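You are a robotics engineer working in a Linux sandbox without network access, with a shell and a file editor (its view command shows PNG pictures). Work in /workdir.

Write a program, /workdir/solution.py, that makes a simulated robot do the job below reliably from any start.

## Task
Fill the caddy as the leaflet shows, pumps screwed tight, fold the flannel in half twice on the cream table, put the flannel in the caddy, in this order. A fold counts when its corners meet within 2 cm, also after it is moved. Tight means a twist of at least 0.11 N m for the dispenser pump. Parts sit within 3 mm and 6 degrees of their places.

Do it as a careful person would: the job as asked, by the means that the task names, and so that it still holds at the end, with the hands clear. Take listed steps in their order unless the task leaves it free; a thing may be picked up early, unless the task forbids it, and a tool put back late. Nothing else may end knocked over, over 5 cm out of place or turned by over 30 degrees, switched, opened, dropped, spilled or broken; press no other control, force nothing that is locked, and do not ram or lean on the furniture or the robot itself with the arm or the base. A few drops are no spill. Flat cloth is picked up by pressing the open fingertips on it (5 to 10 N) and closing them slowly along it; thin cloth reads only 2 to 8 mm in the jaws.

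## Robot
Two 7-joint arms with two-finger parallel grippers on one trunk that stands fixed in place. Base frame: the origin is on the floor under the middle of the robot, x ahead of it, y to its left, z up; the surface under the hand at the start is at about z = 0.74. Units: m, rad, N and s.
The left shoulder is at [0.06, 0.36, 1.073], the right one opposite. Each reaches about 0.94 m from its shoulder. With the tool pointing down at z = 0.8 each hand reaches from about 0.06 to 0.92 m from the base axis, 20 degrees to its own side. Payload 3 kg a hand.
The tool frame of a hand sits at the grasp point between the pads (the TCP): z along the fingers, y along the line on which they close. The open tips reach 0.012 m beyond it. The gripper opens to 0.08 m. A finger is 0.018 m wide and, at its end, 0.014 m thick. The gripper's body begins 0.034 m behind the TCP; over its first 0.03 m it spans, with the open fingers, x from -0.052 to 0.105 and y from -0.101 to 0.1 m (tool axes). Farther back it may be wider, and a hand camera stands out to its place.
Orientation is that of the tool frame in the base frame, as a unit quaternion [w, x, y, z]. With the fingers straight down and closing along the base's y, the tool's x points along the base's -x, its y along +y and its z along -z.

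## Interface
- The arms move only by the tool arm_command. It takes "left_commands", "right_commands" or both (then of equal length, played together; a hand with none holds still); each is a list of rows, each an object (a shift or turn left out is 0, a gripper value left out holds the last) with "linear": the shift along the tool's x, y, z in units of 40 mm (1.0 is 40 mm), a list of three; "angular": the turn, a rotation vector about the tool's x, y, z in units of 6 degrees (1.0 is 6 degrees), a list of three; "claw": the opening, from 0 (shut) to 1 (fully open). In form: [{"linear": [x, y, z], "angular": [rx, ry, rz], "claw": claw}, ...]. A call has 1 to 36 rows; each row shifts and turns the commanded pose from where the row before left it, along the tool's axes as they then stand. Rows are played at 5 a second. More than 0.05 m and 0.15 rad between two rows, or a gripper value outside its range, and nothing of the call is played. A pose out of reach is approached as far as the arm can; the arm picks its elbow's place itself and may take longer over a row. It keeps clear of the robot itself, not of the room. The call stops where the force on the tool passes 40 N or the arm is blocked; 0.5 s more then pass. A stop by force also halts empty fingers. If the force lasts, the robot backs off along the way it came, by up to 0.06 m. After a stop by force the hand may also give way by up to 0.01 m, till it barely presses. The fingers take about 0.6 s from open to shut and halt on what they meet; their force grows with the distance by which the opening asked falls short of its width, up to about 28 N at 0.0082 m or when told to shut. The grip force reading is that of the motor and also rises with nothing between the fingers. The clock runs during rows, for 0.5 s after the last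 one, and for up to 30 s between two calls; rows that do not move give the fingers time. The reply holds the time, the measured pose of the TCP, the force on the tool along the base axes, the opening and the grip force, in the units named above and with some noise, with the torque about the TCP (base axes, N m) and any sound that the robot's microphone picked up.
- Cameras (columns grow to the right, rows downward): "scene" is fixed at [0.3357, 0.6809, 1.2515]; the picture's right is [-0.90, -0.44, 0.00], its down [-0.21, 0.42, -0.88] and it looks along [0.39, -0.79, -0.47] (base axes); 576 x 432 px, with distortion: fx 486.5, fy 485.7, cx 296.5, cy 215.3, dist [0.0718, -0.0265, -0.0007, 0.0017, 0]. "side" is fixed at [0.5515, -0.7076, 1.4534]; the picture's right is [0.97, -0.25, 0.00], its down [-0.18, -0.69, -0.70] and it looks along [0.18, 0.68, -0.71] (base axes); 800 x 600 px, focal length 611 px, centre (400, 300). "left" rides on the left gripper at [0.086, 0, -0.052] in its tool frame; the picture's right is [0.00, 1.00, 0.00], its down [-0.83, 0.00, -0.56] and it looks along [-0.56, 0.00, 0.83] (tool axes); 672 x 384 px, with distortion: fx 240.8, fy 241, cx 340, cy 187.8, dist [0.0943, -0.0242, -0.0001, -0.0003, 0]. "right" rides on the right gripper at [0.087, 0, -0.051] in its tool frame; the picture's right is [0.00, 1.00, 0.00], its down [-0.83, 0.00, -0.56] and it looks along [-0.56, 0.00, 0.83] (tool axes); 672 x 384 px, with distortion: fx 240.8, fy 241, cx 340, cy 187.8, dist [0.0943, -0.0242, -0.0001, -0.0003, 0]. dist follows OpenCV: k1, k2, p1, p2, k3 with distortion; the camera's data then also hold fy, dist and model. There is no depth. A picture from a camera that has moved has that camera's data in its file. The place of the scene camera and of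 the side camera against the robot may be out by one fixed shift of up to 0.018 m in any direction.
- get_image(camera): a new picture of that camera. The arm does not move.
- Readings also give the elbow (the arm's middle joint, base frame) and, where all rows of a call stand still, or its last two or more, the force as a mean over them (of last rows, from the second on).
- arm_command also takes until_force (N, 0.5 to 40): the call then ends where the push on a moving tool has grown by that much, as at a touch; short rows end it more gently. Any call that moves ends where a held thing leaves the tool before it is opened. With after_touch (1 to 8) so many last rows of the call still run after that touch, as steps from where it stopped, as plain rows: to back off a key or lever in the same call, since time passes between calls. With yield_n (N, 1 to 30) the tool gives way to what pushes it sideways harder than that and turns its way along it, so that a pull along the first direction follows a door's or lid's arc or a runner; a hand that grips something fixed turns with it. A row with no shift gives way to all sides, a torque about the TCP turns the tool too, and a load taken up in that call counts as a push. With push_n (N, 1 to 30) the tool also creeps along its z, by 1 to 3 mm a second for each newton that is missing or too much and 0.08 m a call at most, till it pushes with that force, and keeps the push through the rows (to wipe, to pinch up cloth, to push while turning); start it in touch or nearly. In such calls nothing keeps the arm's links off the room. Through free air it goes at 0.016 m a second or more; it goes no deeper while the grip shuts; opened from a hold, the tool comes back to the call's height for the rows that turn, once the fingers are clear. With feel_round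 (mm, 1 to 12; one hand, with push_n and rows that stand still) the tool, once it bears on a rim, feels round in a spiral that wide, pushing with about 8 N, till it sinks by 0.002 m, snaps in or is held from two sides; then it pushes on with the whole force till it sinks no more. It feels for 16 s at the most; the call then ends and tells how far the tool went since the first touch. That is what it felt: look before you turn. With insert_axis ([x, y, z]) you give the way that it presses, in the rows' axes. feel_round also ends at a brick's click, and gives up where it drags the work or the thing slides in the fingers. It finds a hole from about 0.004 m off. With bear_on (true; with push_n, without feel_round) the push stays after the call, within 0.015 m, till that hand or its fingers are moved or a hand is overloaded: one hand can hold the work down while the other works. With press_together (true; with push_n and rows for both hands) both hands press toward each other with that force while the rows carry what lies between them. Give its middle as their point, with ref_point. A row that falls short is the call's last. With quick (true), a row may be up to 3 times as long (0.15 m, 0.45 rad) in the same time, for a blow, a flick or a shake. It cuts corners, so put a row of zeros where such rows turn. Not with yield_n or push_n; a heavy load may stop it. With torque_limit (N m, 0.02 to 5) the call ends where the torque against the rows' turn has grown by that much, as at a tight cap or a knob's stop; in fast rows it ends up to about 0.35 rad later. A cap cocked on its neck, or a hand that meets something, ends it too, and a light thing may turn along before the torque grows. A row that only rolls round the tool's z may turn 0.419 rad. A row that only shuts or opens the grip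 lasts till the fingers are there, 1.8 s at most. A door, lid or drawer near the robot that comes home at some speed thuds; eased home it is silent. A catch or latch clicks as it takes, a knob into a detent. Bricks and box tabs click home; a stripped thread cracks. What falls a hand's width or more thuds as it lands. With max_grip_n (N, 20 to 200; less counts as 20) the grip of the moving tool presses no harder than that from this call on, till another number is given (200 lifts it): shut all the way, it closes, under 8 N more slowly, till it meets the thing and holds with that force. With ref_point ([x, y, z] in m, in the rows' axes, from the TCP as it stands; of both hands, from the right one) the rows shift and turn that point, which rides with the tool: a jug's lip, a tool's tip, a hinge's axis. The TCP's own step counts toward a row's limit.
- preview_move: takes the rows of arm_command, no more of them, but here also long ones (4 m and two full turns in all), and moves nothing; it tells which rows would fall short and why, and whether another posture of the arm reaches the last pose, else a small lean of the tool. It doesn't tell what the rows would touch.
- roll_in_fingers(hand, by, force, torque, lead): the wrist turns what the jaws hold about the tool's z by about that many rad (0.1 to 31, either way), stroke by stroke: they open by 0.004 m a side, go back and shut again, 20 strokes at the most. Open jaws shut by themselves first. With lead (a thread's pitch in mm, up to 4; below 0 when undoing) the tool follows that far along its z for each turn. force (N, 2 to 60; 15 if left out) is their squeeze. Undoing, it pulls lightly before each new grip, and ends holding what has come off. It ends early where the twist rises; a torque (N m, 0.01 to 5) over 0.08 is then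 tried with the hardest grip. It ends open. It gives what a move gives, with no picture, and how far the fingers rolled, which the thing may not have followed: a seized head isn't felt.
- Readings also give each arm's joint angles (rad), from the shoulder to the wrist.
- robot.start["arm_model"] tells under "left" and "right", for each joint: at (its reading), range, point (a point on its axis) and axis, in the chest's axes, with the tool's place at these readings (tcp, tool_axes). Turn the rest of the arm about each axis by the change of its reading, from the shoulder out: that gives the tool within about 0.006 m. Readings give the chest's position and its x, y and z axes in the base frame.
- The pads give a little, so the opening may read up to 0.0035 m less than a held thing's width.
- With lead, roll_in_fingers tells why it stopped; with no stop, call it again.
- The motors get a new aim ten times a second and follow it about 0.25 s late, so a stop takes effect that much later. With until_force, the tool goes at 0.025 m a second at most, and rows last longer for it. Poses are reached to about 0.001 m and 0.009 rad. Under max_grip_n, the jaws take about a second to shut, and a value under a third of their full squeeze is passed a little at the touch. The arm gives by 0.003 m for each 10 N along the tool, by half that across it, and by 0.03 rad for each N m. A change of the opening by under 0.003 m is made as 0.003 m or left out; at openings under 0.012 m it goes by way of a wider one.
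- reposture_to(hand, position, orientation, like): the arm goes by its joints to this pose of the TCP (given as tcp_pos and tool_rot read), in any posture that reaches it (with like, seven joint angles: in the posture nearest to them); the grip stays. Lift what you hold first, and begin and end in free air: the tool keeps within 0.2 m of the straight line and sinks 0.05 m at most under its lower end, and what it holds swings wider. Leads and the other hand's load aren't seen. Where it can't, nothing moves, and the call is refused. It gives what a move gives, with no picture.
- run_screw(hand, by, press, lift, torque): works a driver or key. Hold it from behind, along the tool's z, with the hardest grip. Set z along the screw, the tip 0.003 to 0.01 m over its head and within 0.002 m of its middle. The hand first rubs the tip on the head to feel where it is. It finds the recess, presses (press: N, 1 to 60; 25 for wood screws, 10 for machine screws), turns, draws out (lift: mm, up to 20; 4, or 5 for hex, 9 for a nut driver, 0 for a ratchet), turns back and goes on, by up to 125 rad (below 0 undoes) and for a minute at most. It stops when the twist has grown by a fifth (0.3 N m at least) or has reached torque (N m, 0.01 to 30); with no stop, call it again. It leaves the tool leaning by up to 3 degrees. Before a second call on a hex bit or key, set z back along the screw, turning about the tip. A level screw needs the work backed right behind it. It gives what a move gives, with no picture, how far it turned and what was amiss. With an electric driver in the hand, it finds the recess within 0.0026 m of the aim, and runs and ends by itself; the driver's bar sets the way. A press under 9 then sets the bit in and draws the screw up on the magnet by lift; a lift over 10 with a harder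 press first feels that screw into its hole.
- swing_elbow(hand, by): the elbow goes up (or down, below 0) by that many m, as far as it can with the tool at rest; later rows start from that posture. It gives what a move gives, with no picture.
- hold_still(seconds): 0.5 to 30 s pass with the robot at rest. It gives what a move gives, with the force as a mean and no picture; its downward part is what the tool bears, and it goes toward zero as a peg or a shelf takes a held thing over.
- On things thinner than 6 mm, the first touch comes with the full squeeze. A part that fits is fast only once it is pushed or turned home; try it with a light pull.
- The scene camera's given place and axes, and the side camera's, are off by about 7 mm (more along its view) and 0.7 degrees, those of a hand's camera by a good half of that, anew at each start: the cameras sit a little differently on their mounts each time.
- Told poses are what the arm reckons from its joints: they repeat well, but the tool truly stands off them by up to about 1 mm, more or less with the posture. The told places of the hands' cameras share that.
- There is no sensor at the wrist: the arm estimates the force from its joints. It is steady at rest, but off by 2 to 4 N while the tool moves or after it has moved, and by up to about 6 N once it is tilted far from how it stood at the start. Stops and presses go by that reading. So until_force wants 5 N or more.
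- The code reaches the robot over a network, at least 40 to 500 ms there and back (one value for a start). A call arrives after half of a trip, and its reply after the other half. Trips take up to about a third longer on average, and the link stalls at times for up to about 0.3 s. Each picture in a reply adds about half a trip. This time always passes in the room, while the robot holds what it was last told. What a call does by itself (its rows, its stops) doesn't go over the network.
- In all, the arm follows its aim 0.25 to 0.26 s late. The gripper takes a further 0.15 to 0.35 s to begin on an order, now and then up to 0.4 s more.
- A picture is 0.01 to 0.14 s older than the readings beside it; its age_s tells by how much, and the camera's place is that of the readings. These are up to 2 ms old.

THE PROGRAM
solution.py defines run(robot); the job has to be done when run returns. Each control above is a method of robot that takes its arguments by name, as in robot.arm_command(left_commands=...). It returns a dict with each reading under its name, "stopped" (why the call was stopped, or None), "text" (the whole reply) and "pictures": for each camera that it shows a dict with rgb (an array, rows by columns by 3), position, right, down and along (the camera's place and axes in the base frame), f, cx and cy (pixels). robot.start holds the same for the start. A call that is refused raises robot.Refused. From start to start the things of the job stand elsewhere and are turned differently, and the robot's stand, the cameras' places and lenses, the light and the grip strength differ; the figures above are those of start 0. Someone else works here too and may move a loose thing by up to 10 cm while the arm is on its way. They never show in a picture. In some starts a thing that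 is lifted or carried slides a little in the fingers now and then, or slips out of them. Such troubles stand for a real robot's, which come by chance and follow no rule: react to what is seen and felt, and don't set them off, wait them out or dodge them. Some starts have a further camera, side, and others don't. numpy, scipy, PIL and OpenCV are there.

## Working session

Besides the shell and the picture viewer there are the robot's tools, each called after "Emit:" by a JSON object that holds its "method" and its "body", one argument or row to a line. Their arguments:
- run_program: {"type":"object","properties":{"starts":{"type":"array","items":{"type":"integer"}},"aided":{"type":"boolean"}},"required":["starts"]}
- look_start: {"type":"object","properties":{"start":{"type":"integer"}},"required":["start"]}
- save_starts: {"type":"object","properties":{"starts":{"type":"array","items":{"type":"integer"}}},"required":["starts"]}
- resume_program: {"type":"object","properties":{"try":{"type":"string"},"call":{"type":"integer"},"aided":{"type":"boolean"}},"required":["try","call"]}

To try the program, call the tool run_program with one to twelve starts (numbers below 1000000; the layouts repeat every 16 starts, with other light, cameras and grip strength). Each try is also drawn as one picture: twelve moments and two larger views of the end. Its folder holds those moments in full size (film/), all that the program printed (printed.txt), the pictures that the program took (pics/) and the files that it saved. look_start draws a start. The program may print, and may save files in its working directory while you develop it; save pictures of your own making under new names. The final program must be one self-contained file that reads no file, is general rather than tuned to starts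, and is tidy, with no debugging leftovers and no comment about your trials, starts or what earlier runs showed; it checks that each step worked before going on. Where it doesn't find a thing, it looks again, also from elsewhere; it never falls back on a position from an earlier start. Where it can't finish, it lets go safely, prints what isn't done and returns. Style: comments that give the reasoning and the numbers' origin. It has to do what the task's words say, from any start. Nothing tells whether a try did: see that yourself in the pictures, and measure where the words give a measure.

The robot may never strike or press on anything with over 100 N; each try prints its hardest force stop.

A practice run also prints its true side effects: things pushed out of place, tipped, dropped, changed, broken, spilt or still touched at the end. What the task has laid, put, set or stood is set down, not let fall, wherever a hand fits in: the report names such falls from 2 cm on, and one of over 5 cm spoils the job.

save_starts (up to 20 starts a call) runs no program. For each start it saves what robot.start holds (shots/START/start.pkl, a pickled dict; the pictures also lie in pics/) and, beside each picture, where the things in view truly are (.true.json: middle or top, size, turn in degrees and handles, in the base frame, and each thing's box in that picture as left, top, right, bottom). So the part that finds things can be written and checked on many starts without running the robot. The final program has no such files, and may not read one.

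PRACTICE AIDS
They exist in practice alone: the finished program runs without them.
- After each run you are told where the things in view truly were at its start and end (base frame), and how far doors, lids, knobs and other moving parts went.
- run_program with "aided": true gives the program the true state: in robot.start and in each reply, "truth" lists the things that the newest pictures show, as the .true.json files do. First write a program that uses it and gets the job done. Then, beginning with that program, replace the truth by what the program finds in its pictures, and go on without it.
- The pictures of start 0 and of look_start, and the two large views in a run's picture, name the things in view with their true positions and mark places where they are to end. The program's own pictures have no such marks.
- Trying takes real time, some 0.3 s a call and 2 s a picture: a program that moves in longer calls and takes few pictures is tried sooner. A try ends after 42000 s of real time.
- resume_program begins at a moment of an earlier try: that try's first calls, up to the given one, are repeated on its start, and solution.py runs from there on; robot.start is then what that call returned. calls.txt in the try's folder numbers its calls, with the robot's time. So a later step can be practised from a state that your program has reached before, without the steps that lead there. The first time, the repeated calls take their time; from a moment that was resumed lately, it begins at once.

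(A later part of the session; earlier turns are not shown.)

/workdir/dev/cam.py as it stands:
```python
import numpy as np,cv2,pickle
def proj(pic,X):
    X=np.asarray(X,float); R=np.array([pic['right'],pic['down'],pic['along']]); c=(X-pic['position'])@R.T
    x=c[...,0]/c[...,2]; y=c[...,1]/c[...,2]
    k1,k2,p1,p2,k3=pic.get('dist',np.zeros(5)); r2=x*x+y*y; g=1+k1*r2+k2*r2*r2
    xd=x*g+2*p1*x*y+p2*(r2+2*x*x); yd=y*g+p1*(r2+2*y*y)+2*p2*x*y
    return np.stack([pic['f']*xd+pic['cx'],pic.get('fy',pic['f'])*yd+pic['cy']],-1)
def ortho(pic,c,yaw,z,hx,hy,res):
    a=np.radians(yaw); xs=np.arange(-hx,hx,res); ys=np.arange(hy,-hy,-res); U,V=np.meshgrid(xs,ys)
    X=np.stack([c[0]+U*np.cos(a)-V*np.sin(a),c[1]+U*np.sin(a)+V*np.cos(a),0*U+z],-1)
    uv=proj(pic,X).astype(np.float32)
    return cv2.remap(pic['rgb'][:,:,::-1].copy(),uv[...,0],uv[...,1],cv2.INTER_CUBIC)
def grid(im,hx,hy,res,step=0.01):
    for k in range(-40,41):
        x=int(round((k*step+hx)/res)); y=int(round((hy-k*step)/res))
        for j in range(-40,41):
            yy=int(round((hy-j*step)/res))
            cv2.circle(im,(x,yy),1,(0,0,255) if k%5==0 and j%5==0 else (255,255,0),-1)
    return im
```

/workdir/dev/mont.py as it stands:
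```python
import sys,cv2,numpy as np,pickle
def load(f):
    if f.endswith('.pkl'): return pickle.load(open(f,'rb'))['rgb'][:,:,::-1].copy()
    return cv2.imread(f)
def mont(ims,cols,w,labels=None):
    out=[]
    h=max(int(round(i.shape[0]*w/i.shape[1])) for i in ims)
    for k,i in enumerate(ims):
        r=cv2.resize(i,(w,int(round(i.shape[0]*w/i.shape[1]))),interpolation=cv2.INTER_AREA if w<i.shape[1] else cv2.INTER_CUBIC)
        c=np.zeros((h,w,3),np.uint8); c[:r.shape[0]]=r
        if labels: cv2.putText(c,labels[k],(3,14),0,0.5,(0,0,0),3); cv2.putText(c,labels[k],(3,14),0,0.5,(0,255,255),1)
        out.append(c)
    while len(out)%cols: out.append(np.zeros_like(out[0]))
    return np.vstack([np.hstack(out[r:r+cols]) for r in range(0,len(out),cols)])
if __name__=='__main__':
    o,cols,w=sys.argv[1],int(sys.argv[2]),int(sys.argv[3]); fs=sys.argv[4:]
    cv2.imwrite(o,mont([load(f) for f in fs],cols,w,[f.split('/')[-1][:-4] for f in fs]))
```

```bash
cd /workdir; for s in 0 4 53 32; do echo == $s; grep -v ' shot \|joints allow' runs/009_start$s/log.txt | cut -c1-190 | head -60; done
```

```text
== 0
0 {'byaw': 0, 'wipe': 0, 'op': 0.04, 'anchor': 0, 'inset': 0.025, 'taut': 0, 'z1': 0.768, 'shift': 0.004, 'd2': 0.03, 'op2': 0.038, 'anchor2': 0.5, 'z2': 0.778, 'off2': 0.042, 'mode': 'right
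cal [ 0.8219 -0.2617  0.74  ] -95.13660155814166 0.9850352112676056 [ 0.0016  0.0072 -0.0001 -0.0055 -0.0074  0.0012]
cal 0.9715189873417721 [-0.0013  0.0018  0.0007 -0.001   0.007  -0.0014]
heap cloth [[0.864, 0.297, 0.744], [0.808, 0.173, 0.743], [0.818, 0.22, 0.769], [0.692, 0.39, 0.743]] open 0.31 top 0.798 #17 t=27.6
tip [0.691  0.3885] 67.02325272416633 -52.99346339500926 -56.299851838014916
bring w 0.0071
brought cloth [[0.617, 0.266, 0.743], [0.786, 0.283, 0.743], [0.859, 0.131, 0.743], [0.619, 0.011, 0.743]] open 0.56 top 0.786 #24 t=51.5
hem (0.032300620980601644, array([0.617 , 0.2646]), array([0.6199, 0.009 ]))
a0 cloth [[0.617, 0.266, 0.743], [0.786, 0.283, 0.743], [0.859, 0.131, 0.743], [0.619, 0.011, 0.743]] open 0.56 top 0.786 #27 t=55.1
corners [0.6158 0.2663] [0.6186 0.0122] 0.0005599534471015493 0.008973446553538628
pinch 0.04 0 F [5.7, 6.0] [2.5, 2.3] w [0.0038, 0.0044] [0.0034, 0.0044]
hang cloth [[0.571, 0.268, 1.036], [0.584, 0.261, 0.77], [0.598, 0.004, 0.783], [0.569, 0.006, 1.02]] open 0.11 top 1.04 #36 t=70.4
laid cloth [[0.838, 0.269, 0.786], [0.608, 0.257, 0.743], [0.636, -0.021, 0.743], [0.85, 0.013, 0.769]] open 0.83 top 0.794 #37 t=74.6
spread0 cloth [[0.882, 0.27, 0.743], [0.608, 0.257, 0.743], [0.636, -0.021, 0.743], [0.909, 0.007, 0.747]] open 1.0 top 0.753 #40 t=80.8
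near [0.6074 0.2551] [ 0.6359 -0.0228] 0.0007681011297141099 0.001020244375973121 0.2793268834172406 0.07512760589889798
b cloth [[0.882, 0.27, 0.743], [0.608, 0.257, 0.743], [0.636, -0.021, 0.743], [0.909, 0.007, 0.747]] open 1.0 top 0.753 #43 t=84.8
corners [0.6078 0.2554] [ 0.6353 -0.0193] 0.0009764425722055789 0.0005367156141575459
pinch 0.04 0 F [6.9, 7.0] [3.4, 3.6] w [0.0063, 0.0] [0.0061, 0.0]
b cloth [[0.859, 0.285, 0.743], [0.59, 0.254, 0.743], [0.633, -0.015, 0.743], [0.905, 0.016, 0.747]] open 0.99 top 0.75 #54 t=102.3
corners [0.5899 0.2495] [ 0.6339 -0.0133] 0.002106206201435461 0.0006812265632419501
pinch 0.05 0 F [7.2, 6.1] [2.7, 3.2] w [0.0, 0.0] [0.0, 0.0]
b cloth [[0.859, 0.285, 0.743], [0.595, 0.255, 0.743], [0.636, -0.011, 0.743], [0.905, 0.016, 0.747]] open 0.98 top 0.75 #65 t=120.4
corners [0.5969 0.2516] [ 0.6376 -0.0099] 0.0029956788289414414 0.0017719501782218795
pinch 0.05 0 F [10.3, 5.8] [2.9, 4.0] w [0.0, 0.0] [0.0, 0.0]
Traceback (most recent call last):
  File "solution.py", line 912, in run
    fold1(A,l,r); o=overview(A,'fold1',YC,0.012); print(gaps(S.cloth())[:2],end=' ')
    ~~~~~^^^^^^^
  File "solution.py", line 853, in fold1
    L,R=A.hands; half,ins=take(A,l,r,'b',True); half+=T['taut']; x0=0.615
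                          ~~~~^^^^^^^^^^^^^^^^
  File "solution.py", line 835, in take
    raise Trouble('no pinch')
<run_path>.Trouble: no pinch

== 4
1 {'byaw': 0, 'wipe': 1, 'op': 0.045, 'anchor': 0, 'inset': 0.025, 'taut': 0, 'z1': 0.768, 'shift': 0.004, 'd2': 0.045, 'op2': 0.046, 'anchor2': 0.5, 'z2': 0.778, 'off2': 0.042, 'mode': 'nea
cal [ 0.8507 -0.33    0.74  ] -92.39553681701352 0.9522952295229523 [ 0.0035 -0.0001 -0.0024 -0.0016  0.0044 -0.0001]
cal 0.9175911251980983 [-0.0015 -0.0032  0.0012 -0.0035  0.0122  0.0027]
heap cloth [[0.864, 0.296, 0.744], [0.808, 0.173, 0.743], [0.818, 0.22, 0.769], [0.692, 0.39, 0.743]] open 0.31 top 0.798 #17 t=25.9
tip [0.69   0.3871] 62.29157759657716 -47.53520931079569 -55.11125506161378
bring w 0.0074
brought cloth [[0.615, 0.262, 0.743], [0.788, 0.282, 0.743], [0.752, 0.205, 0.772], [0.633, 0.004, 0.743]] open 0.47 top 0.789 #24 t=48.5
hem (0.01951558224771568, array([0.6161, 0.26  ]), array([0.6442, 0.0005]))
a0 cloth [[0.615, 0.262, 0.743], [0.788, 0.282, 0.743], [0.752, 0.205, 0.772], [0.633, 0.004, 0.743]] open 0.47 top 0.789 #27 t=51.8
corners [0.6141 0.262 ] [0.6327 0.0037] 0.0004895553737914053 0.01073214632515148
pinch 0.045 0 F [5.5, 4.0] [2.0, 1.7] w [0.0074, 0.005] [0.0046, 0.0048]
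hang cloth [[0.518, 0.268, 0.962], [0.51, 0.27, 0.715], [0.529, -0.003, 0.733], [0.52, 0.004, 0.964]] open 0.15 top 0.981 #36 t=75.7
laid cloth [[0.842, 0.266, 0.776], [0.617, 0.268, 0.743], [0.634, -0.011, 0.743], [0.846, 0.007, 0.776]] open 0.84 top 0.795 #37 t=79.8
spread0 cloth [[0.893, 0.271, 0.747], [0.616, 0.268, 0.743], [0.634, -0.011, 0.743], [0.905, 0.003, 0.749]] open 1.0 top 0.75 #40 t=85.3
near [0.6168 0.2664] [ 0.6341 -0.011 ] 0.0005141279318329755 0.0010241908006144646 0.27788998279398824 0.0751576372995784
b cloth [[0.893, 0.271, 0.747], [0.616, 0.268, 0.743], [0.634, -0.011, 0.743], [0.905, 0.003, 0.749]] open 1.0 top 0.75 #43 t=88.5
corners [0.617  0.2654] [ 0.6329 -0.0105] 0.0012248844914301337 0.0007963478958098292
pinch 0.045 0 F [5.7, 7.3] [2.3, 2.5] w [0.0, 0.0] [0.0, 0.0]
b cloth [[0.894, 0.271, 0.747], [0.62, 0.265, 0.743], [0.636, -0.008, 0.743], [0.905, 0.003, 0.749]] open 1.0 top 0.75 #54 t=107.0
corners [0.6217 0.2655] [ 0.6361 -0.0065] 0.006950254146541397 0.0009844060277552059
pinch 0.05 0 F [9.0, 6.2] [4.2, 3.1] w [0.0, 0.0] [0.0, 0.0]
b cloth [[0.895, 0.271, 0.747], [0.622, 0.263, 0.743], [0.645, -0.007, 0.743], [0.906, 0.003, 0.749]] open 0.98 top 0.753 #65 t=124.8
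corners [0.6248 0.2608] [ 0.6464 -0.0056] 0.0014793112526212697 0.0012741852107023225
pinch 0.05 0 F [7.9, 7.2] [4.0, 3.0] w [0.0, 0.0] [0.0, 0.0]
Traceback (most recent call last):
  File "solution.py", line 912, in run
    fold1(A,l,r); o=overview(A,'fold1',YC,0.012); print(gaps(S.cloth())[:2],end=' ')
    ~~~~~^^^^^^^
  File "solution.py", line 853, in fold1
    L,R=A.hands; half,ins=take(A,l,r,'b',True); half+=T['taut']; x0=0.615
                          ~~~~^^^^^^^^^^^^^^^^
  File "solution.py", line 835, in take
    raise Trouble('no pinch')
<run_path>.Trouble: no pinch

== 53
11 {'byaw': 0, 'wipe': 1, 'op': 0.05, 'anchor': 0.5, 'inset': 0.025, 'taut': 0.003, 'z1': 0.775, 'shift': 0.004, 'd2': 0.06, 'op2': 0.046, 'anchor2': 1, 'z2': 0.785, 'off2': 0.058, 'mode': '
cal [ 0.8163 -0.2106  0.74  ] -86.93505937539949 0.9792792792792793 [ 0.0007 -0.0019 -0.0089  0.0056 -0.001  -0.0046]
cal 0.9407051282051282 [-0.002  -0.0003  0.0001 -0.0014  0.0071 -0.0097]
heap cloth [[0.864, 0.296, 0.744], [0.808, 0.173, 0.743], [0.818, 0.22, 0.769], [0.692, 0.39, 0.743]] open 0.31 top 0.798 #17 t=34.1
tip [0.6905 0.3005] 3.0271348154300313 60.273832282040615 -15.95198066176612
bring w 0.0075
brought cloth [[0.602, 0.253, 0.743], [0.718, 0.284, 0.745], [0.746, 0.159, 0.755], [0.567, -0.011, 0.749]] open 0.57 top 0.777 #24 t=61.8
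hem (0.007196343855358571, array([0.6016, 0.2514]), array([ 0.5678, -0.013 ]))
a0 cloth [[0.602, 0.253, 0.743], [0.718, 0.284, 0.745], [0.746, 0.159, 0.755], [0.567, -0.011, 0.749]] open 0.57 top 0.777 #27 t=66.5
corners [0.6007 0.2542] [ 0.5663 -0.0099] 0.0013559333518748484 0.002006659446861
pinch 0.05 0.5 F [7.4, 5.0] [6.2, 3.1] w [0.005, 0.0042] [0.0042, 0.0042]
hang cloth [[0.52, 0.272, 0.974], [0.523, 0.262, 0.697], [0.551, -0.003, 0.716], [0.518, -0.004, 0.958]] open 0.08 top 0.974 #36 t=84.9
laid cloth [[0.84, 0.273, 0.79], [0.6, 0.261, 0.743], [0.623, -0.018, 0.743], [0.846, 0.003, 0.767]] open 0.88 top 0.79 #37 t=89.3
spread0 cloth [[0.878, 0.272, 0.745], [0.6, 0.261, 0.743], [0.623, -0.018, 0.743], [0.897, 0.002, 0.747]] open 1.0 top 0.75 #40 t=95.7
near [0.5992 0.2609] [ 0.6229 -0.018 ] 0.0003227885216756037 0.0011721042596595113 0.27984561436772976 0.07721099624250159
b cloth [[0.878, 0.272, 0.745], [0.6, 0.261, 0.743], [0.623, -0.018, 0.743], [0.897, 0.002, 0.747]] open 1.0 top 0.75 #43 t=100.3
corners [0.6007 0.2589] [ 0.6223 -0.0155] 0.0013888533587708843 0.0005626717457726109
pinch 0.05 0.5 F [9.2, 6.3] [4.2, 3.1] w [0.0041, 0.0041] [0.0041, 0.0041]
hang2 cloth [[0.6, 0.269, 0.778], [0.594, 0.274, 1.023], [0.6, -0.004, 1.023], [0.612, -0.006, 0.778]] open 0.07 top 1.038 #51 t=116.5
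half cloth [[0.597, 0.267, 0.743], [0.707, 0.274, 0.788], [0.713, -0.004, 0.788], [0.596, -0.006, 0.743]] open 0.67 top 0.805 #54 t=120.9
meas [(array([0.5948, 0.2673]), np.float64(0.17439260816914903)), (array([ 0.5928, -0.0033]), np.float64(0.17851271061062268))] tcp [0.7152 0.2501 0.8008] [0.7156 0.0199 0.8017]
near cloth [[0.597, 0.267, 0.743], [0.642, 0.267, 0.765], [0.646, -0.012, 0.764], [0.596, -0.006, 0.743]] open 0.53 top 0.781 #57 t=125.0
meas [(array([0.5947, 0.2667]), np.float64(0.13866034058948506)), (array([ 0.5953, -0.0043]), np.float64(0.14561162140038952))] tcp [0.6502 0.2429 0.7781] [0.6485 0.0119 0.7784]
placed cloth [[0.597, 0.267, 0.743], [0.624, 0.267, 0.762], [0.632, -0.012, 0.761], [0.596, -0.006, 0.743]] open 0.53 top 0.778 #60 t=128.3
meas [(array([0.5951, 0.267 ]), np.float64(0.13269406594779598)), (array([ 0.597 , -0.0074]), np.float64(0.14374867442783246))] tcp [0.6327 0.2429 0.7748] [0.634  0.0116 0.7743]
opened cloth [[0.597, 0.267, 0.743], [0.597, 0.27, 0.749], [0.6, -0.006, 0.75], [0.596, -0.006, 0.743]] open 0.53 top 0.767 #61 t=132.4
fold1 cloth [[0.597, 0.267, 0.743], [0.597, 0.27, 0.749], [0.6, -0.006, 0.75], [0.596, -0.006, 0.743]] open 0.53 top 0.767 #63 t=137.1
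end [0.5982 0.2717] [0.6582 0.2714]
pinch 0.046 1 F [10.1] [3.1] w [0.0] [0.0]
lift2 cloth [[0.6, 0.253, 0.743], [0.601, 0.257, 0.749], [0.601, -0.017, 0.749], [0.597, -0.016, 0.743]] open 0.51 top 0.763 #71 t=150.2
arc2 cloth [[0.6, 0.253, 0.743], [0.601, 0.257, 0.749], [0.601, -0.017, 0.749], [0.597, -0.016, 0.743]] open 0.51 top 0.763 #73 t=154.2
meas [ 0.5971 -0.0178] 0.21233703710224905 [0.6581 0.0742 0.7972]
placed2 cloth [[0.6, 0.253, 0.743], [0.601, 0.257, 0.749], [0.601, -0.017, 0.749], [0.597, -0.016, 0.743]] open 0.51 top 0.763 #75 t=157.0
meas [ 0.5982 -0.0188] 0.16525772573588488 [0.6571 0.0401 0.7852]
opened2 cloth [[0.6, 0.253, 0.743], [0.601, 0.257, 0.749], [0.601, -0.017, 0.749], [0.597, -0.016, 0.743]] open 0.51 top 0.763 #76 t=160.2
fold2 cloth [[0.6, 0.253, 0.743], [0.601, 0.257, 0.749], [0.601, -0.017, 0.749], [0.597, -0.016, 0.743]] open 0.51 top 0.763 #80 t=165.2
corner 0.0083 [ 1.  -0.3 -0.1]
lift3 cloth [[0.589, 0.235, 0.743], [0.589, 0.237, 0.749], [0.603, -0.019, 0.801], [0.6, -0.015, 0.784]] open 0.43 top 0.801 #88 t=178.8
lay 0.10894347363614802 2.7382199994383853 [ 0.7811 -0.355 ]
hang3 cloth [[0.614, 0.065, 0.769], [0.598, 0.082, 0.792], [0.646, 0.024, 1.007], [0.642, 0.028, 0.99]] open 0.12 top 1.007 #89 t=182.9
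carried cloth [[0.831, -0.13, 0.773], [0.829, -0.147, 0.779], [0.869, -0.192, 0.969], [0.87, -0.187, 0.953]] open 0.15 top 0.982 #91 t=188.0
laid3 cloth [[0.827, -0.145, 0.78], [0.815, -0.151, 0.775], [0.765, -0.384, 0.802], [0.765, -0.378, 0.786]] open 0.36 top 0.816 #92 t=193.6
opened3 cloth [[0.827, -0.145, 0.78], [0.815, -0.151, 0.775], [0.757, -0.381, 0.794], [0.765, -0.377, 0.779]] open 0.38 top 0.809 #94 t=202.2
end cloth [[0.827, -0.145, 0.78], [0.815, -0.151, 0.775], [0.757, -0.381, 0.794], [0.765, -0.377, 0.779]] open 0.38 top 0.809 #97 t=206.8
== 32
6 {'byaw': 12, 'wipe': 0, 'op': 0.05, 'anchor': 0.5, 'inset': 0.025, 'taut': 0.003, 'z1': 0.768, 'shift': 0.004, 'd2': 0.03, 'op2': 0.038, 'anchor2': 1, 'z2': 0.785, 'off2': 0.042, 'mode': '
cal [ 0.8225 -0.2606  0.74  ] -95.42209754983395 0.9698314108251996 [-0.0034  0.0021 -0.0042 -0.0013 -0.0017  0.0094]
cal 0.9643435980551054 [ 0.0015  0.0002 -0.0093  0.004  -0.0067 -0.0003]
heap cloth [[0.864, 0.296, 0.744], [0.808, 0.173, 0.743], [0.818, 0.22, 0.769], [0.692, 0.39, 0.743]] open 0.31 top 0.798 #17 t=29.0
tip [0.6923 0.3912] 67.39508968376467 -56.13138504263834 -44.08819810444664
bring w 0.0085
brought cloth [[0.62, 0.266, 0.743], [0.792, 0.277, 0.743], [0.856, 0.122, 0.743], [0.623, 0.013, 0.743]] open 0.54 top 0.789 #24 t=54.0
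hem (0.04204987909588365, array([0.6188, 0.2651]), array([0.6223, 0.0112]))
a0 cloth [[0.62, 0.266, 0.743], [0.792, 0.277, 0.743], [0.856, 0.122, 0.743], [0.623, 0.013, 0.743]] open 0.54 top 0.789 #27 t=58.1
corners [0.6199 0.266 ] [0.6227 0.0143] 0.0004611585367116845 0.05
pinch 0.05 0.5 F [5.1, 5.7] [5.2, 3.9] w [0.0046, 0.0048] [0.0042, 0.0048]
hang cloth [[0.569, 0.264, 1.024], [0.56, 0.25, 0.779], [0.561, 0.0, 0.821], [0.568, 0.003, 1.025]] open 0.17 top 1.054 #36 t=74.2
laid cloth [[0.844, 0.264, 0.775], [0.623, 0.253, 0.743], [0.658, -0.025, 0.743], [0.847, 0.008, 0.771]] open 0.77 top 0.807 #37 t=78.8
spread0 cloth [[0.899, 0.267, 0.748], [0.623, 0.253, 0.743], [0.656, -0.024, 0.743], [0.926, 0.003, 0.747]] open 0.99 top 0.75 #40 t=84.8
near [0.6209 0.2538] [ 0.6553 -0.0261] 0.00046484031751801145 0.0014663085389175726 0.28201302308284404 0.07697122996304333
b cloth [[0.899, 0.267, 0.748], [0.623, 0.253, 0.743], [0.656, -0.024, 0.743], [0.926, 0.003, 0.747]] open 0.99 top 0.75 #43 t=88.5
corners [0.6229 0.2504] [ 0.6557 -0.0219] 0.0007404635473612629 0.0005235596087213734
pinch 0.05 0.5 F [9.1, 7.4] [4.2, 4.9] w [0.0052, 0.0042] [0.0051, 0.0042]
hang2 cloth [[0.615, 0.274, 0.782], [0.591, 0.269, 1.027], [0.594, -0.004, 1.021], [0.623, 0.001, 0.778]] open 0.08 top 1.037 #51 t=103.0
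half cloth [[0.599, 0.272, 0.743], [0.704, 0.27, 0.793], [0.705, -0.004, 0.785], [0.628, -0.001, 0.743]] open 0.62 top 0.804 #54 t=107.2
meas [(array([0.5872, 0.2664]), np.float64(0.18318234098858954)), (array([0.6058, 0.0069]), np.float64(0.15922688448590605))] tcp [0.7139 0.2499 0.8004] [0.7158 0.0203 0.8016]
near cloth [[0.597, 0.273, 0.743], [0.626, 0.27, 0.763], [0.644, -0.004, 0.755], [0.628, -0.001, 0.743]] open 0.49 top 0.774 #57 t=110.5
meas [(array([0.5971, 0.2726]), np.float64(0.14273414965361753)), (array([0.6004, 0.0222]), np.float64(0.13108542185064653))] tcp [0.6378 0.2507 0.7715] [0.6536 0.0208 0.771 ]
placed cloth [[0.588, 0.282, 0.743], [0.618, 0.279, 0.76], [0.621, 0.004, 0.752], [0.616, 0.01, 0.743]] open 0.49 top 0.771 #60 t=113.1
meas [(array([0.5891, 0.2837]), np.float64(0.14492365723892586)), (array([0.5903, 0.0215]), np.float64(0.12237455030841715))] tcp [0.6285 0.2595 0.7683] [0.6308 0.0292 0.7681]
opened cloth [[0.583, 0.283, 0.743], [0.596, 0.283, 0.751], [0.621, 0.012, 0.749], [0.611, 0.012, 0.743]] open 0.49 top 0.767 #61 t=116.2
fold1 cloth [[0.583, 0.283, 0.743], [0.596, 0.283, 0.751], [0.621, 0.012, 0.75], [0.611, 0.012, 0.743]] open 0.49 top 0.767 #63 t=120.3
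end [0.5817 0.2832] [0.6115 0.287 ]
#68 t=127.9 stopped in row 3 (left hand): the force on the tool passed its limit at 40 N (the readings are from after the stop); the commanded pose is now the measured one
pinch 0.038 1 F [9.5] [2.6] w [0.0079] [0.0066]
lift2 cloth [[0.587, 0.283, 0.764], [0.601, 0.27, 0.774], [0.619, 0.019, 0.75], [0.61, 0.015, 0.743]] open 0.47 top 0.788 #71 t=135.0
arc2 cloth [[0.576, 0.285, 0.745], [0.608, 0.078, 0.787], [0.619, 0.019, 0.75], [0.61, 0.015, 0.743]] open 0.4 top 0.802 #73 t=138.9
meas [0.5883 0.0184] 0.18602079606885485 [0.6187 0.0766 0.7976]
folded_length failed zero-size array to reduction operation minimum which has no identity
placed2 cloth [[0.574, 0.28, 0.753], [0.606, 0.063, 0.775], [0.62, 0.018, 0.75], [0.611, 0.015, 0.743]] open 0.38 top 0.789 #75 t=141.0
meas [0.5883 0.0184] 0 [0.6169 0.0612 0.7852]
opened2 cloth [[0.575, 0.282, 0.747], [0.606, 0.061, 0.799], [0.62, 0.017, 0.75], [0.611, 0.015, 0.743]] open 0.39 top 0.799 #76 t=143.6
fold2 cloth [[0.575, 0.282, 0.748], [0.613, 0.049, 0.795], [0.62, 0.017, 0.75], [0.611, 0.014, 0.743]] open 0.39 top 0.796 #80 t=147.8
#83 t=154.1 right hand out of reach, approached as far as the arm can: row 3 (row 3: the arm is stretched; short by 0.042 m and 0.07 rad)
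#84 t=155.1 right hand out of reach, approached as far as the arm can: row 1 (row 1: the arm is stretched; short by 0.005 m and 0.0 rad)
REFUSED arm_command row 1 steps farther than a row can; nothing moved
Traceback (most recent call last):
  File "solution.py", line 914, in run
    c=carry(A,o,cad); print(gaps(c)[-1],end=' ')
  File "solution.py", line 887, in carry
    edge_pinch(A,{R:(p,a,side)},op,T['anchor3'],4,gap=0.005,lean_end=T['le3']); back=(c-R.pose.xy)@u; aim=cad.yaw+90+90*side
    ~~~~~~~~~~^^^^^^^^^^^^^^^^^^^^^^^^^^^^^^^^^^^^^^^^^^^^^^^^^^^^^^^^^^^^^^^^
  File "solution.py", line 799, in edge_pinch
    ok=A.play({h:[d.between(e,k/n).shifted([0,0,0.0003*(k%2)]) for k in range(1,n+1)] for h,(d,e) in paths.items()},[op*(1-k/n) for k in range(1,n+1)],pressing=True)
  File "solution.py", line 704, in play
    self.call('arm_command', **commands, **options)
    ~~~~~~~~~^^^^^^^^^^^^^^^^^^^^^^^^^^^^^^^^^^^^^^
  File "solution.py", line 681, in call
    reply = getattr(self.robot, control)(**arguments)
  File "solution.py", line 742, in g
    try: rep=f(**kw)
             ~^^^^^^
```

```bash
cd /workdir && cat dev/tops.py dev/off.py; C="(0.75,0.12)" python3 dev/tops.py 009 brought,spread0 6 300
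```

```text
import sys,glob,os,pickle,re,cv2,numpy as np
sys.path.insert(0,'dev')
from cam import *
from mont import mont
# tops.py run tags(comma) cols width [starts]
run,tags,cols,w=sys.argv[1],sys.argv[2].split(','),int(sys.argv[3]),int(sys.argv[4])
dirs=sorted(glob.glob(f'runs/{run}_start*'),key=lambda d:int(d.split('start')[1]))
if len(sys.argv)>5: dirs=[d for d in dirs if d.split('start')[1] in sys.argv[5].split(',')]
C=eval(os.environ.get('C','(0.73,0.13)')); H=float(os.environ.get('H',0.22))
ims=[];lab=[]
for d in dirs:
    L=open(d+'/log.txt').read()
    for t in tags:
        f=f'{d}/shot_{t}.pkl'; res=2*H/w
        if not os.path.exists(f): ims.append(np.zeros((w,w,3),np.uint8)); lab.append(''); continue
        im=ortho(pickle.load(open(f,'rb')),C,-90,0.745,H,H,res)
        m=re.search(r'^'+t+r' cloth (\[\[.*\]\])',L,re.M)
        if m:
            for n,c in zip('ABCD',eval(m.group(1))):
                u=int((-(c[1]-C[1])+H)/res); v=int((H-(c[0]-C[0]))/res); cv2.circle(im,(u,v),2,(255,0,0),-1); cv2.putText(im,n,(u+2,v),0,0.4,(255,0,0),1)
        ims.append(im); lab.append(d.split('start')[1]+' '+t)
cv2.imwrite('v/a.png',mont(ims,cols,w,lab))
import sys,glob,pickle,os,time; sys.path.insert(0,'/workdir/dev')
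for f in sorted(glob.glob('/workdir/src/[0-9]*.py')): exec(compile(open(f).read(),f,'exec'))
from mont import mont
np.set_printoptions(precision=2,suppress=True,linewidth=200)
def load(f,mount=np.zeros(6)):
    d=pickle.load(open(f,'rb')); r=d['readings']; h=d['cam']; q=r[h+'_tool_rot']
    s=Shot(d,Pose(r[h+'_tcp_pos'],Rotation.from_quat(list(q[1:])+[q[0]]).as_matrix()),r[h+'_grip_width'],mount); s.raw=d; return s
def runs(n): return sorted(glob.glob(f'/workdir/runs/{n}_start*'),key=lambda d:int(d.split('start')[1]))
def bgr(s): return s.rgb[:,:,::-1].astype(np.uint8).copy()
COL={'wood':(0,128,255),'pink':(180,105,255),'purple':(160,0,128),'blue':(255,0,0),'green':(0,200,0),'black':(0,0,0),'cream':(255,255,255)}
def seg(s):
    im=np.full(s.size+(3,),128,np.uint8)
    for k,c in COL.items(): im[s.mask(k)]=c
    im[s.fingers]=bgr(s)[s.fingers]; return im
def save(ims,cols,w,labels=None): cv2.imwrite('/workdir/v/a.png',mont(ims,cols,w,labels))
MOUNTS=pickle.load(open('/workdir/dev/mounts.pkl','rb')) if os.path.exists('/workdir/dev/mounts.pkl') else {}
def cload(f):
    k=int(f.split('_start')[1].split('/')[0]); s=load(f)
    if k in MOUNTS: s.remount(MOUNTS[k][s.raw['cam']])
    return s
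def draw(s,fits,scale=3,crop=None,pad=25):
    im=cv2.resize(bgr(s),None,fx=scale,fy=scale,interpolation=cv2.INTER_CUBIC); U=[]
    for body,pose in fits:
        loc,n,ch=edge_points(s,body,pose,np.zeros(s.size,bool)); uv=s.project(pose.points(loc)); U.append(s.project(pose.points(body.corners)))
        for u in uv: cv2.circle(im,tuple(np.round(((u+0.5)*scale-0.5)*4).astype(int)),4,(0,0,255),-1,cv2.LINE_AA,2)
    if crop:
        U=np.vstack(U); c=(U.min(0)+U.max(0))/2; r=np.ptp(U,axis=0).max()/2+pad; r=min(r,190); c=np.clip(c,r,np.array(s.size[::-1])-r)
        im=im[int((c[1]-r)*scale):int((c[1]+r)*scale),int((c[0]-r)*scale):int((c[0]+r)*scale)]
    return im
```

View /workdir/v/a.png

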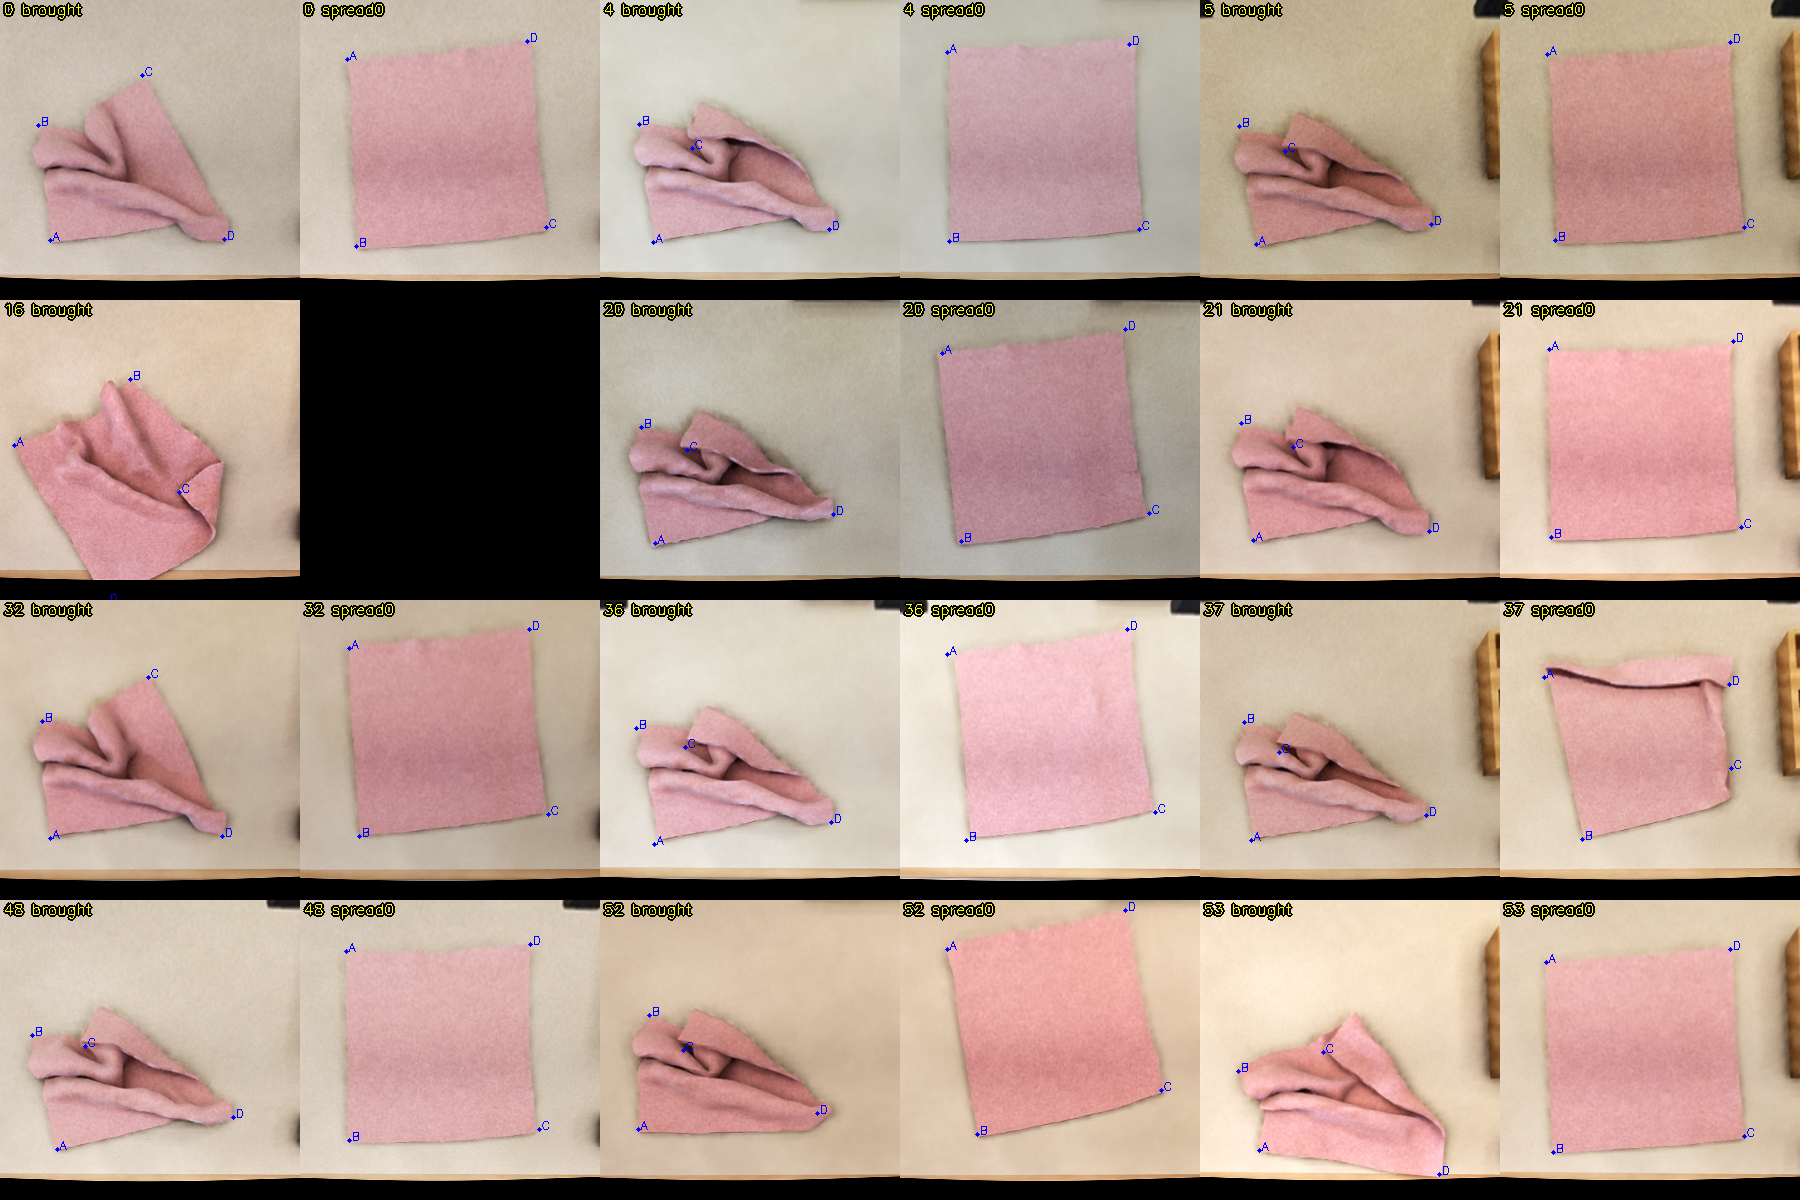

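```bash
cd /workdir && for s in 0 4 5 16 20 21 32 36 37 48 52 53; do echo == $s $(head -1 runs/009_start$s/log.txt | grep -o "'op': [0-9.]*, 'anchor': [0-9.]*"); grep 'pinch\|^corners\|^tip\|^near \[' runs/009_start$s/log.txt | grep -v "Trouble\|File\|edge_pinch" | cut -c1-110; done; grep -h pinch runs/008_start*/log.txt | head -30
```

```text
== 0 'op': 0.04, 'anchor': 0
tip [0.691  0.3885] 67.02325272416633 -52.99346339500926 -56.299851838014916
corners [0.6158 0.2663] [0.6186 0.0122] 0.0005599534471015493 0.008973446553538628
pinch 0.04 0 F [5.7, 6.0] [2.5, 2.3] w [0.0038, 0.0044] [0.0034, 0.0044]
near [0.6074 0.2551] [ 0.6359 -0.0228] 0.0007681011297141099 0.001020244375973121 0.2793268834172406 0.0751276
corners [0.6078 0.2554] [ 0.6353 -0.0193] 0.0009764425722055789 0.0005367156141575459
pinch 0.04 0 F [6.9, 7.0] [3.4, 3.6] w [0.0063, 0.0] [0.0061, 0.0]
corners [0.5899 0.2495] [ 0.6339 -0.0133] 0.002106206201435461 0.0006812265632419501
pinch 0.05 0 F [7.2, 6.1] [2.7, 3.2] w [0.0, 0.0] [0.0, 0.0]
corners [0.5969 0.2516] [ 0.6376 -0.0099] 0.0029956788289414414 0.0017719501782218795
pinch 0.05 0 F [10.3, 5.8] [2.9, 4.0] w [0.0, 0.0] [0.0, 0.0]
== 4 'op': 0.045, 'anchor': 0
tip [0.69   0.3871] 62.29157759657716 -47.53520931079569 -55.11125506161378
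corners [0.6141 0.262 ] [0.6327 0.0037] 0.0004895553737914053 0.01073214632515148
pinch 0.045 0 F [5.5, 4.0] [2.0, 1.7] w [0.0074, 0.005] [0.0046, 0.0048]
near [0.6168 0.2664] [ 0.6341 -0.011 ] 0.0005141279318329755 0.0010241908006144646 0.27788998279398824 0.07515
corners [0.617  0.2654] [ 0.6329 -0.0105] 0.0012248844914301337 0.0007963478958098292
pinch 0.045 0 F [5.7, 7.3] [2.3, 2.5] w [0.0, 0.0] [0.0, 0.0]
corners [0.6217 0.2655] [ 0.6361 -0.0065] 0.006950254146541397 0.0009844060277552059
pinch 0.05 0 F [9.0, 6.2] [4.2, 3.1] w [0.0, 0.0] [0.0, 0.0]
corners [0.6248 0.2608] [ 0.6464 -0.0056] 0.0014793112526212697 0.0012741852107023225
pinch 0.05 0 F [7.9, 7.2] [4.0, 3.0] w [0.0, 0.0] [0.0, 0.0]
== 5 'op': 0.05, 'anchor': 0.5
tip [0.6943 0.3915] 62.62820383310513 -59.314465726536675 -57.62503252418858
corners [0.6103 0.2581] [0.6378 0.0008] 0.0005575989944355433 0.010281746761647025
pinch 0.05 0.5 F [5.5, 5.8] [6.7, 3.7] w [0.0037, 0.0045] [0.0035, 0.0045]
near [0.6155 0.2609] [ 0.6354 -0.0195] 0.000402006957821494 0.0009917313242733994 0.2811128494422885 0.0763139
corners [0.6181 0.2576] [ 0.6344 -0.0173] 0.0037853653456330462 0.0005391112357327336
pinch 0.05 0.5 F [8.2, 8.2] [3.4, 1.1] w [0.0, 0.0045] [0.0, 0.0045]
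corners [0.6212 0.2492] [ 0.6332 -0.0145] 0.008085802219441711 0.0009302427144573406
pinch 0.05 0 F [8.9, 5.7] [3.7, 1.6] w [0.004, 0.0] [0.0037, 0.0]
corners [0.6148 0.2535] [ 0.6417 -0.0103] 0.05 0.0024783470227364803
pinch 0.05 0 F [7.3, 5.8] [4.4, 3.5] w [0.0, 0.0] [0.0, 0.0]
== 16 'op': 0.045, 'anchor': 0.5
tip [0.7167 0.2295] 9.924594987080546 -46.84202512034874 44.88218937579884
== 20 'op': 0.05, 'anchor': 0
tip [0.6949 0.3906] 67.59340857845504 -59.28892588849773 -44.491646338222075
corners [0.6128 0.2584] [ 0.6547 -0.0024] 0.0005860716997679189 0.012697078338677132
pinch 0.05 0 F [7.6, 5.1] [5.6, 4.2] w [0.0088, 0.0077] [0.0044, 0.0073]
near [0.6165 0.2504] [ 0.6577 -0.0251] 0.0005859981925074626 0.0016323142401604115 0.27847973291202394 0.07689
corners [0.6175 0.2463] [ 0.6582 -0.0264] 0.0012083799774494136 0.001199690476216178
pinch 0.05 0 F [8.5, 7.7] [6.8, 5.1] w [0.0, 0.0042] [0.0, 0.0042]
corners [0.6304 0.2379] [ 0.6477 -0.0216] 0.05 0.002159243705764852
pinch 0.05 0 F [10.6, 8.2] [6.2, 5.5] w [0.0, 0.0] [0.0, 0.0]
corners [0.6408 0.2404] [ 0.6634 -0.0228] 0.007594436769130429 0.0016148813087667625
pinch 0.05 0 F [11.3, 6.8] [5.3, 3.9] w [0.0, 0.0] [0.0, 0.0]
== 21 'op': 0.04, 'anchor': 0
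tip [0.692  0.3903] 70.28808305686404 -53.071167765931825 -43.93022748660515
corners [0.6163 0.2634] [0.6278 0.0062] 0.0005627472068552325 0.01203555589441476
pinch 0.04 0 F [5.6, 3.0] [3.3, 1.2] w [0.0062, 0.007] [0.0062, 0.0047]
near [0.6207 0.2661] [ 0.6378 -0.013 ] 0.0005807350976608692 0.001686130208644924 0.2796001756609562 0.0776818
corners [0.6214 0.264 ] [ 0.6354 -0.0119] 0.0014029476601162398 0.000409440238651428
pinch 0.04 0 F [7.4, 4.5] [4.2, 0.9] w [0.0, 0.0] [0.0, 0.0]
corners [0.6273 0.2621] [ 0.6387 -0.0071] 0.0020146984304634063 0.0006512757562538466
pinch 0.05 0 F [7.4, 5.4] [3.2, 2.9] w [0.0, 0.0] [0.0, 0.0]
corners [0.6302 0.2608] [ 0.6439 -0.007 ] 0.001852134277737603 0.0014737078787395387
pinch 0.05 0 F [6.3, 3.9] [2.0, -0.2] w [0.0, 0.0] [0.0, 0.0]
== 32 'op': 0.05, 'anchor': 0.5
tip [0.6923 0.3912] 67.39508968376467 -56.13138504263834 -44.08819810444664
corners [0.6199 0.266 ] [0.6227 0.0143] 0.0004611585367116845 0.05
pinch 0.05 0.5 F [5.1, 5.7] [5.2, 3.9] w [0.0046, 0.0048] [0.0042, 0.0048]
near [0.6209 0.2538] [ 0.6553 -0.0261] 0.00046484031751801145 0.0014663085389175726 0.28201302308284404 0.0769
corners [0.6229 0.2504] [ 0.6557 -0.0219] 0.0007404635473612629 0.0005235596087213734
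pinch 0.05 0.5 F [9.1, 7.4] [4.2, 4.9] w [0.0052, 0.0042] [0.0051, 0.0042]
pinch 0.038 1 F [9.5] [2.6] w [0.0079] [0.0066]
== 36 'op': 0.04, 'anchor': 0.5
tip [0.6954 0.3911] 66.11612962726352 -61.41230468623928 -45.77926687932776
corners [0.6114 0.2615] [0.641  0.0021] 0.0007320062352251414 0.009521405185990935
pinch 0.04 0.5 F [6.4, 5.3] [5.4, 2.6] w [0.0031, 0.0052] [0.003, 0.0051]
near [0.6175 0.242 ] [ 0.6596 -0.033 ] 0.00040533863958261835 0.0020144855251565228 0.27822863963380806 0.0746
corners [0.6206 0.241 ] [ 0.6585 -0.0322] 0.0030749591088782193 0.0005584826699357057
pinch 0.04 0.5 F [9.6, 5.9] [5.2, 2.3] w [0.0, 0.0003] [0.0, 0.0]
corners [0.6268 0.2421] [ 0.6597 -0.0262] 0.002218828762253482 0.0008986204089270111
pinch 0.05 0 F [8.0, 6.7] [6.0, 2.4] w [0.0, 0.0] [0.0, 0.0]
corners [0.6282 0.241 ] [ 0.6604 -0.0234] 0.0019234151365144282 0.0012238612789923174
pinch 0.05 0 F [8.9, 7.2] [3.7, 3.7] w [0.0, 0.0] [0.0, 0.0]
== 37 'op': 0.045, 'anchor': 0
tip [0.6888 0.3893] 64.99110537351434 -49.177767803783304 -55.44553323864766
corners [0.6157 0.2649] [0.6491 0.0124] 0.0007070376784581204 0.010574862051764451
pinch 0.045 0 F [6.1, 7.6] [1.9, 9.6] w [0.0065, 0.0052] [0.0065, 0.0049]
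near [0.6163 0.2204] [ 0.6786 -0.0027] 0.0009121090745431649 0.006609569372391326 0.2316835552183966 0.0613007
corners [0.617  0.2195] [0.6735 0.009 ] 0.0006954417626191802 0.007731176616222738
pinch 0.045 0 F [3.3, 7.2] [0.3, 2.7] w [0.0039, 0.0047] [0.0039, 0.0044]
near [0.6223 0.2293] [ 0.6477 -0.0497] 0.0016304350591980024 0.0015801311744913274 0.2802329333640783 0.076694
corners [0.6262 0.2332] [ 0.6465 -0.0409] 0.013703484129308602 0.0013110672441664865
pinch 0.045 0 F [8.0, 8.5] [3.0, 5.7] w [0.0, 0.0044] [0.0, 0.0042]
corners [0.6267 0.224 ] [ 0.6308 -0.0396] 0.05 0.002864207883206118
pinch 0.05 0 F [5.6, 9.5] [2.3, 4.0] w [0.0039, 0.0] [0.0039, 0.0]
corners [0.6413 0.2249] [ 0.629  -0.0346] 0.002840569916642227 0.0010266788304433131
pinch 0.05 0 F [9.0, 7.5] [4.8, 4.4] w [0.0, 0.0] [0.0, 0.0]
== 48 'op': 0.04, 'anchor': 0
tip [0.6923 0.3872] 63.99143689593356 -53.565905982978705 -56.154988661809945
corners [0.6033 0.2559] [ 0.65   -0.0008] 0.0007790850928574746 0.011578600744747413
pinch 0.04 0 F [7.3, 5.7] [1.4, 2.5] w [0.0046, 0.0055] [0.0046, 0.0055]
near [0.6185 0.2658] [ 0.6339 -0.0098] 0.0006237830475597666 0.0015798301162942955 0.2760195244119079 0.074676
corners [0.6377 0.2673] [ 0.6325 -0.0103] 0.003473885371709444 0.0005471515662885605
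pinch 0.04 0 F [9.7, 8.2] [4.6, 4.3] w [0.0, 0.0] [0.0, 0.0]
corners [0.6403 0.2664] [ 0.6351 -0.0079] 0.010190145036784028 0.0010821802982635491
pinch 0.05 0 F [10.6, 9.4] [4.2, 5.4] w [0.0, 0.0] [0.0, 0.0]
corners [0.643  0.2604] [ 0.6436 -0.0074] 0.007266407754226626 0.0014421225460225346
pinch 0.05 0 F [9.6, 8.8] [3.8, 5.8] w [0.0, 0.0] [0.0, 0.0]
== 52 'op': 0.045, 'anchor': 0.5
tip [0.6922 0.3919] 68.32887725364543 -55.44124444724285 -56.792045319661945
corners [0.6322 0.284 ] [0.6397 0.0188] 0.0004688445423400412 0.005983330100530277
pinch 0.045 0.5 F [5.6, 7.2] [1.8, 11.2] w [0.0032, 0.0055] [0.0032, 0.0053]
near [0.6253 0.2274] [ 0.6888 -0.0428] 0.0010236069559632923 0.0033296533053837328 0.27756662535198307 0.07612
corners [0.6269 0.2245] [ 0.6889 -0.0426] 0.001063728519959183 0.0010022438394768638
pinch 0.045 0.5 F [5.7, 6.7] [4.5, 4.1] w [0.0, 0.0038] [0.0, 0.0038]
corners [0.6326 0.2151] [ 0.688  -0.0416] 0.001555005988857605 0.0016634475651543018
pinch 0.05 0 F [8.1, 6.6] [5.7, 3.0] w [0.0023, 0.0] [0.0021, 0.0]
corners [0.6239 0.2216] [ 0.686  -0.0363] 0.002342468990702562 0.0017583738667284379
pinch 0.05 0 F [5.5, 6.2] [3.4, 3.2] w [0.004, 0.0] [0.004, 0.0]
== 53 'op': 0.05, 'anchor': 0.5
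tip [0.6905 0.3005] 3.0271348154300313 60.273832282040615 -15.95198066176612
corners [0.6007 0.2542] [ 0.5663 -0.0099] 0.0013559333518748484 0.002006659446861
pinch 0.05 0.5 F [7.4, 5.0] [6.2, 3.1] w [0.005, 0.0042] [0.0042, 0.0042]
near [0.5992 0.2609] [ 0.6229 -0.018 ] 0.0003227885216756037 0.0011721042596595113 0.27984561436772976 0.07721
corners [0.6007 0.2589] [ 0.6223 -0.0155] 0.0013888533587708843 0.0005626717457726109
pinch 0.05 0.5 F [9.2, 6.3] [4.2, 3.1] w [0.0041, 0.0041] [0.0041, 0.0041]
pinch 0.046 1 F [10.1] [3.1] w [0.0] [0.0]
pinch {'op': 0.04, 'outer': 0.008, 'anchor': 0, 'lean': 0} F [np.float64(3.8), np.float64(4.5)] [np.float64(3.9), np.float64(4.1)] w [0.0071, 0.0069] [0.0029, 0.0069]
pinch {'op': 0.04, 'outer': 0.008, 'anchor': 0, 'lean': 0} F [np.float64(5.7), np.float64(6.0)] [np.float64(5.9), np.float64(4.1)] w [0.0082, 0.0067] [0.0042, 0.0065]
pinch {'op': 0.045, 'outer': -0.004, 'anchor': 1, 'lean': 11, 'd': 0.05} F [np.float64(4.6)] [np.float64(4.7)] w [0.0097] [0.0095]
pinch {'op': 0.078, 'outer': 0, 'anchor': 0, 'lean': 0} F [np.float64(18.9)] [np.float64(29.9)] w [0.0183] [0.016]
pinch {'op': 0.032, 'outer': 0.008, 'anchor': 1, 'lean': 0} F [np.float64(6.0), np.float64(6.3)] [np.float64(4.2), np.float64(4.0)] w [0.004, 0.0056] [0.004, 0.0053]
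pinch {'op': 0.032, 'outer': 0.008, 'anchor': 1, 'lean': 0} F [np.float64(3.9), np.float64(9.3)] [np.float64(4.4), np.float64(8.4)] w [0.0, 0.0046] [0.0, 0.0]
pinch {'op': 0.04, 'outer': 0.008, 'anchor': 0, 'lean': 0} F [np.float64(4.6), np.float64(6.3)] [np.float64(4.9), np.float64(8.8)] w [0.0077, 0.0078] [0.0048, 0.003]
pinch {'op': 0.06, 'outer': -0.004, 'anchor': 1, 'lean': 8, 'd': 0.03} F [np.float64(5.0)] [np.float64(4.7)] w [0.0083] [0.0077]
pinch {'op': 0.07, 'outer': 0, 'anchor': 0, 'lean': 0} F [np.float64(13.0)] [np.float64(12.1)] w [0.0139] [0.0114]
pinch {'op': 0.035, 'outer': -0.003, 'anchor': 1, 'lean': 7} F [np.float64(6.7), np.float64(4.8)] [np.float64(7.0), np.float64(4.1)] w [0.002, 0.0055] [0.002, 0.0032]
pinch {'op': 0.04, 'outer': 0.008, 'anchor': 0, 'lean': 0} F [np.float64(7.1), np.float64(4.8)] [np.float64(7.2), np.float64(5.3)] w [0.0043, 0.004] [0.0043, 0.004]
pinch {'op': 0.035, 'outer': -0.003, 'anchor': 1, 'lean': 7} F [np.float64(13.7), np.float64(11.7)] [np.float64(10.4), np.float64(8.9)] w [0.006, 0.0] [0.0055, 0.0]
pinch {'op': 0.04, 'outer': 0.008, 'anchor': 0, 'lean': 0} F [np.float64(8.8), np.float64(6.6)] [np.float64(8.0), np.float64(7.2)] w [0.0, 0.008] [0.0, 0.004]
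pinch {'op': 0.04, 'outer': 0.014, 'anchor': 0, 'lean': 0} F [np.float64(7.2), np.float64(6.0)] [np.float64(4.4), np.float64(4.6)] w [0.0, 0.003] [0.0, 0.003]
    raise Trouble('no pinch')
<run_path>.Trouble: no pinch
pinch {'op': 0.045, 'outer': -0.003, 'anchor': 0, 'lean': 6} F [np.float64(7.9), np.float64(4.7)] [np.float64(1.2), np.float64(1.7)] w [0.0038, 0.0068] [0.0037, 0.0043]
pinch {'op': 0.045, 'outer': -0.003, 'anchor': 0, 'lean': 6} F [np.float64(7.8), np.float64(4.7)] [np.float64(4.8), np.float64(2.2)] w [0.0068, 0.0067] [0.006, 0.0062]
pinch {'op': 0.045, 'outer': -0.004, 'anchor': 0, 'lean': 11, 'd': 0.03} F [np.float64(8.8)] [np.float64(5.7)] w [0.0094] [0.0092]
pinch {'op': 0.078, 'outer': -0.008, 'anchor': 1, 'lean': 13} F [np.float64(32.2)] [np.float64(0.5)] w [0.0] [0.0]
```

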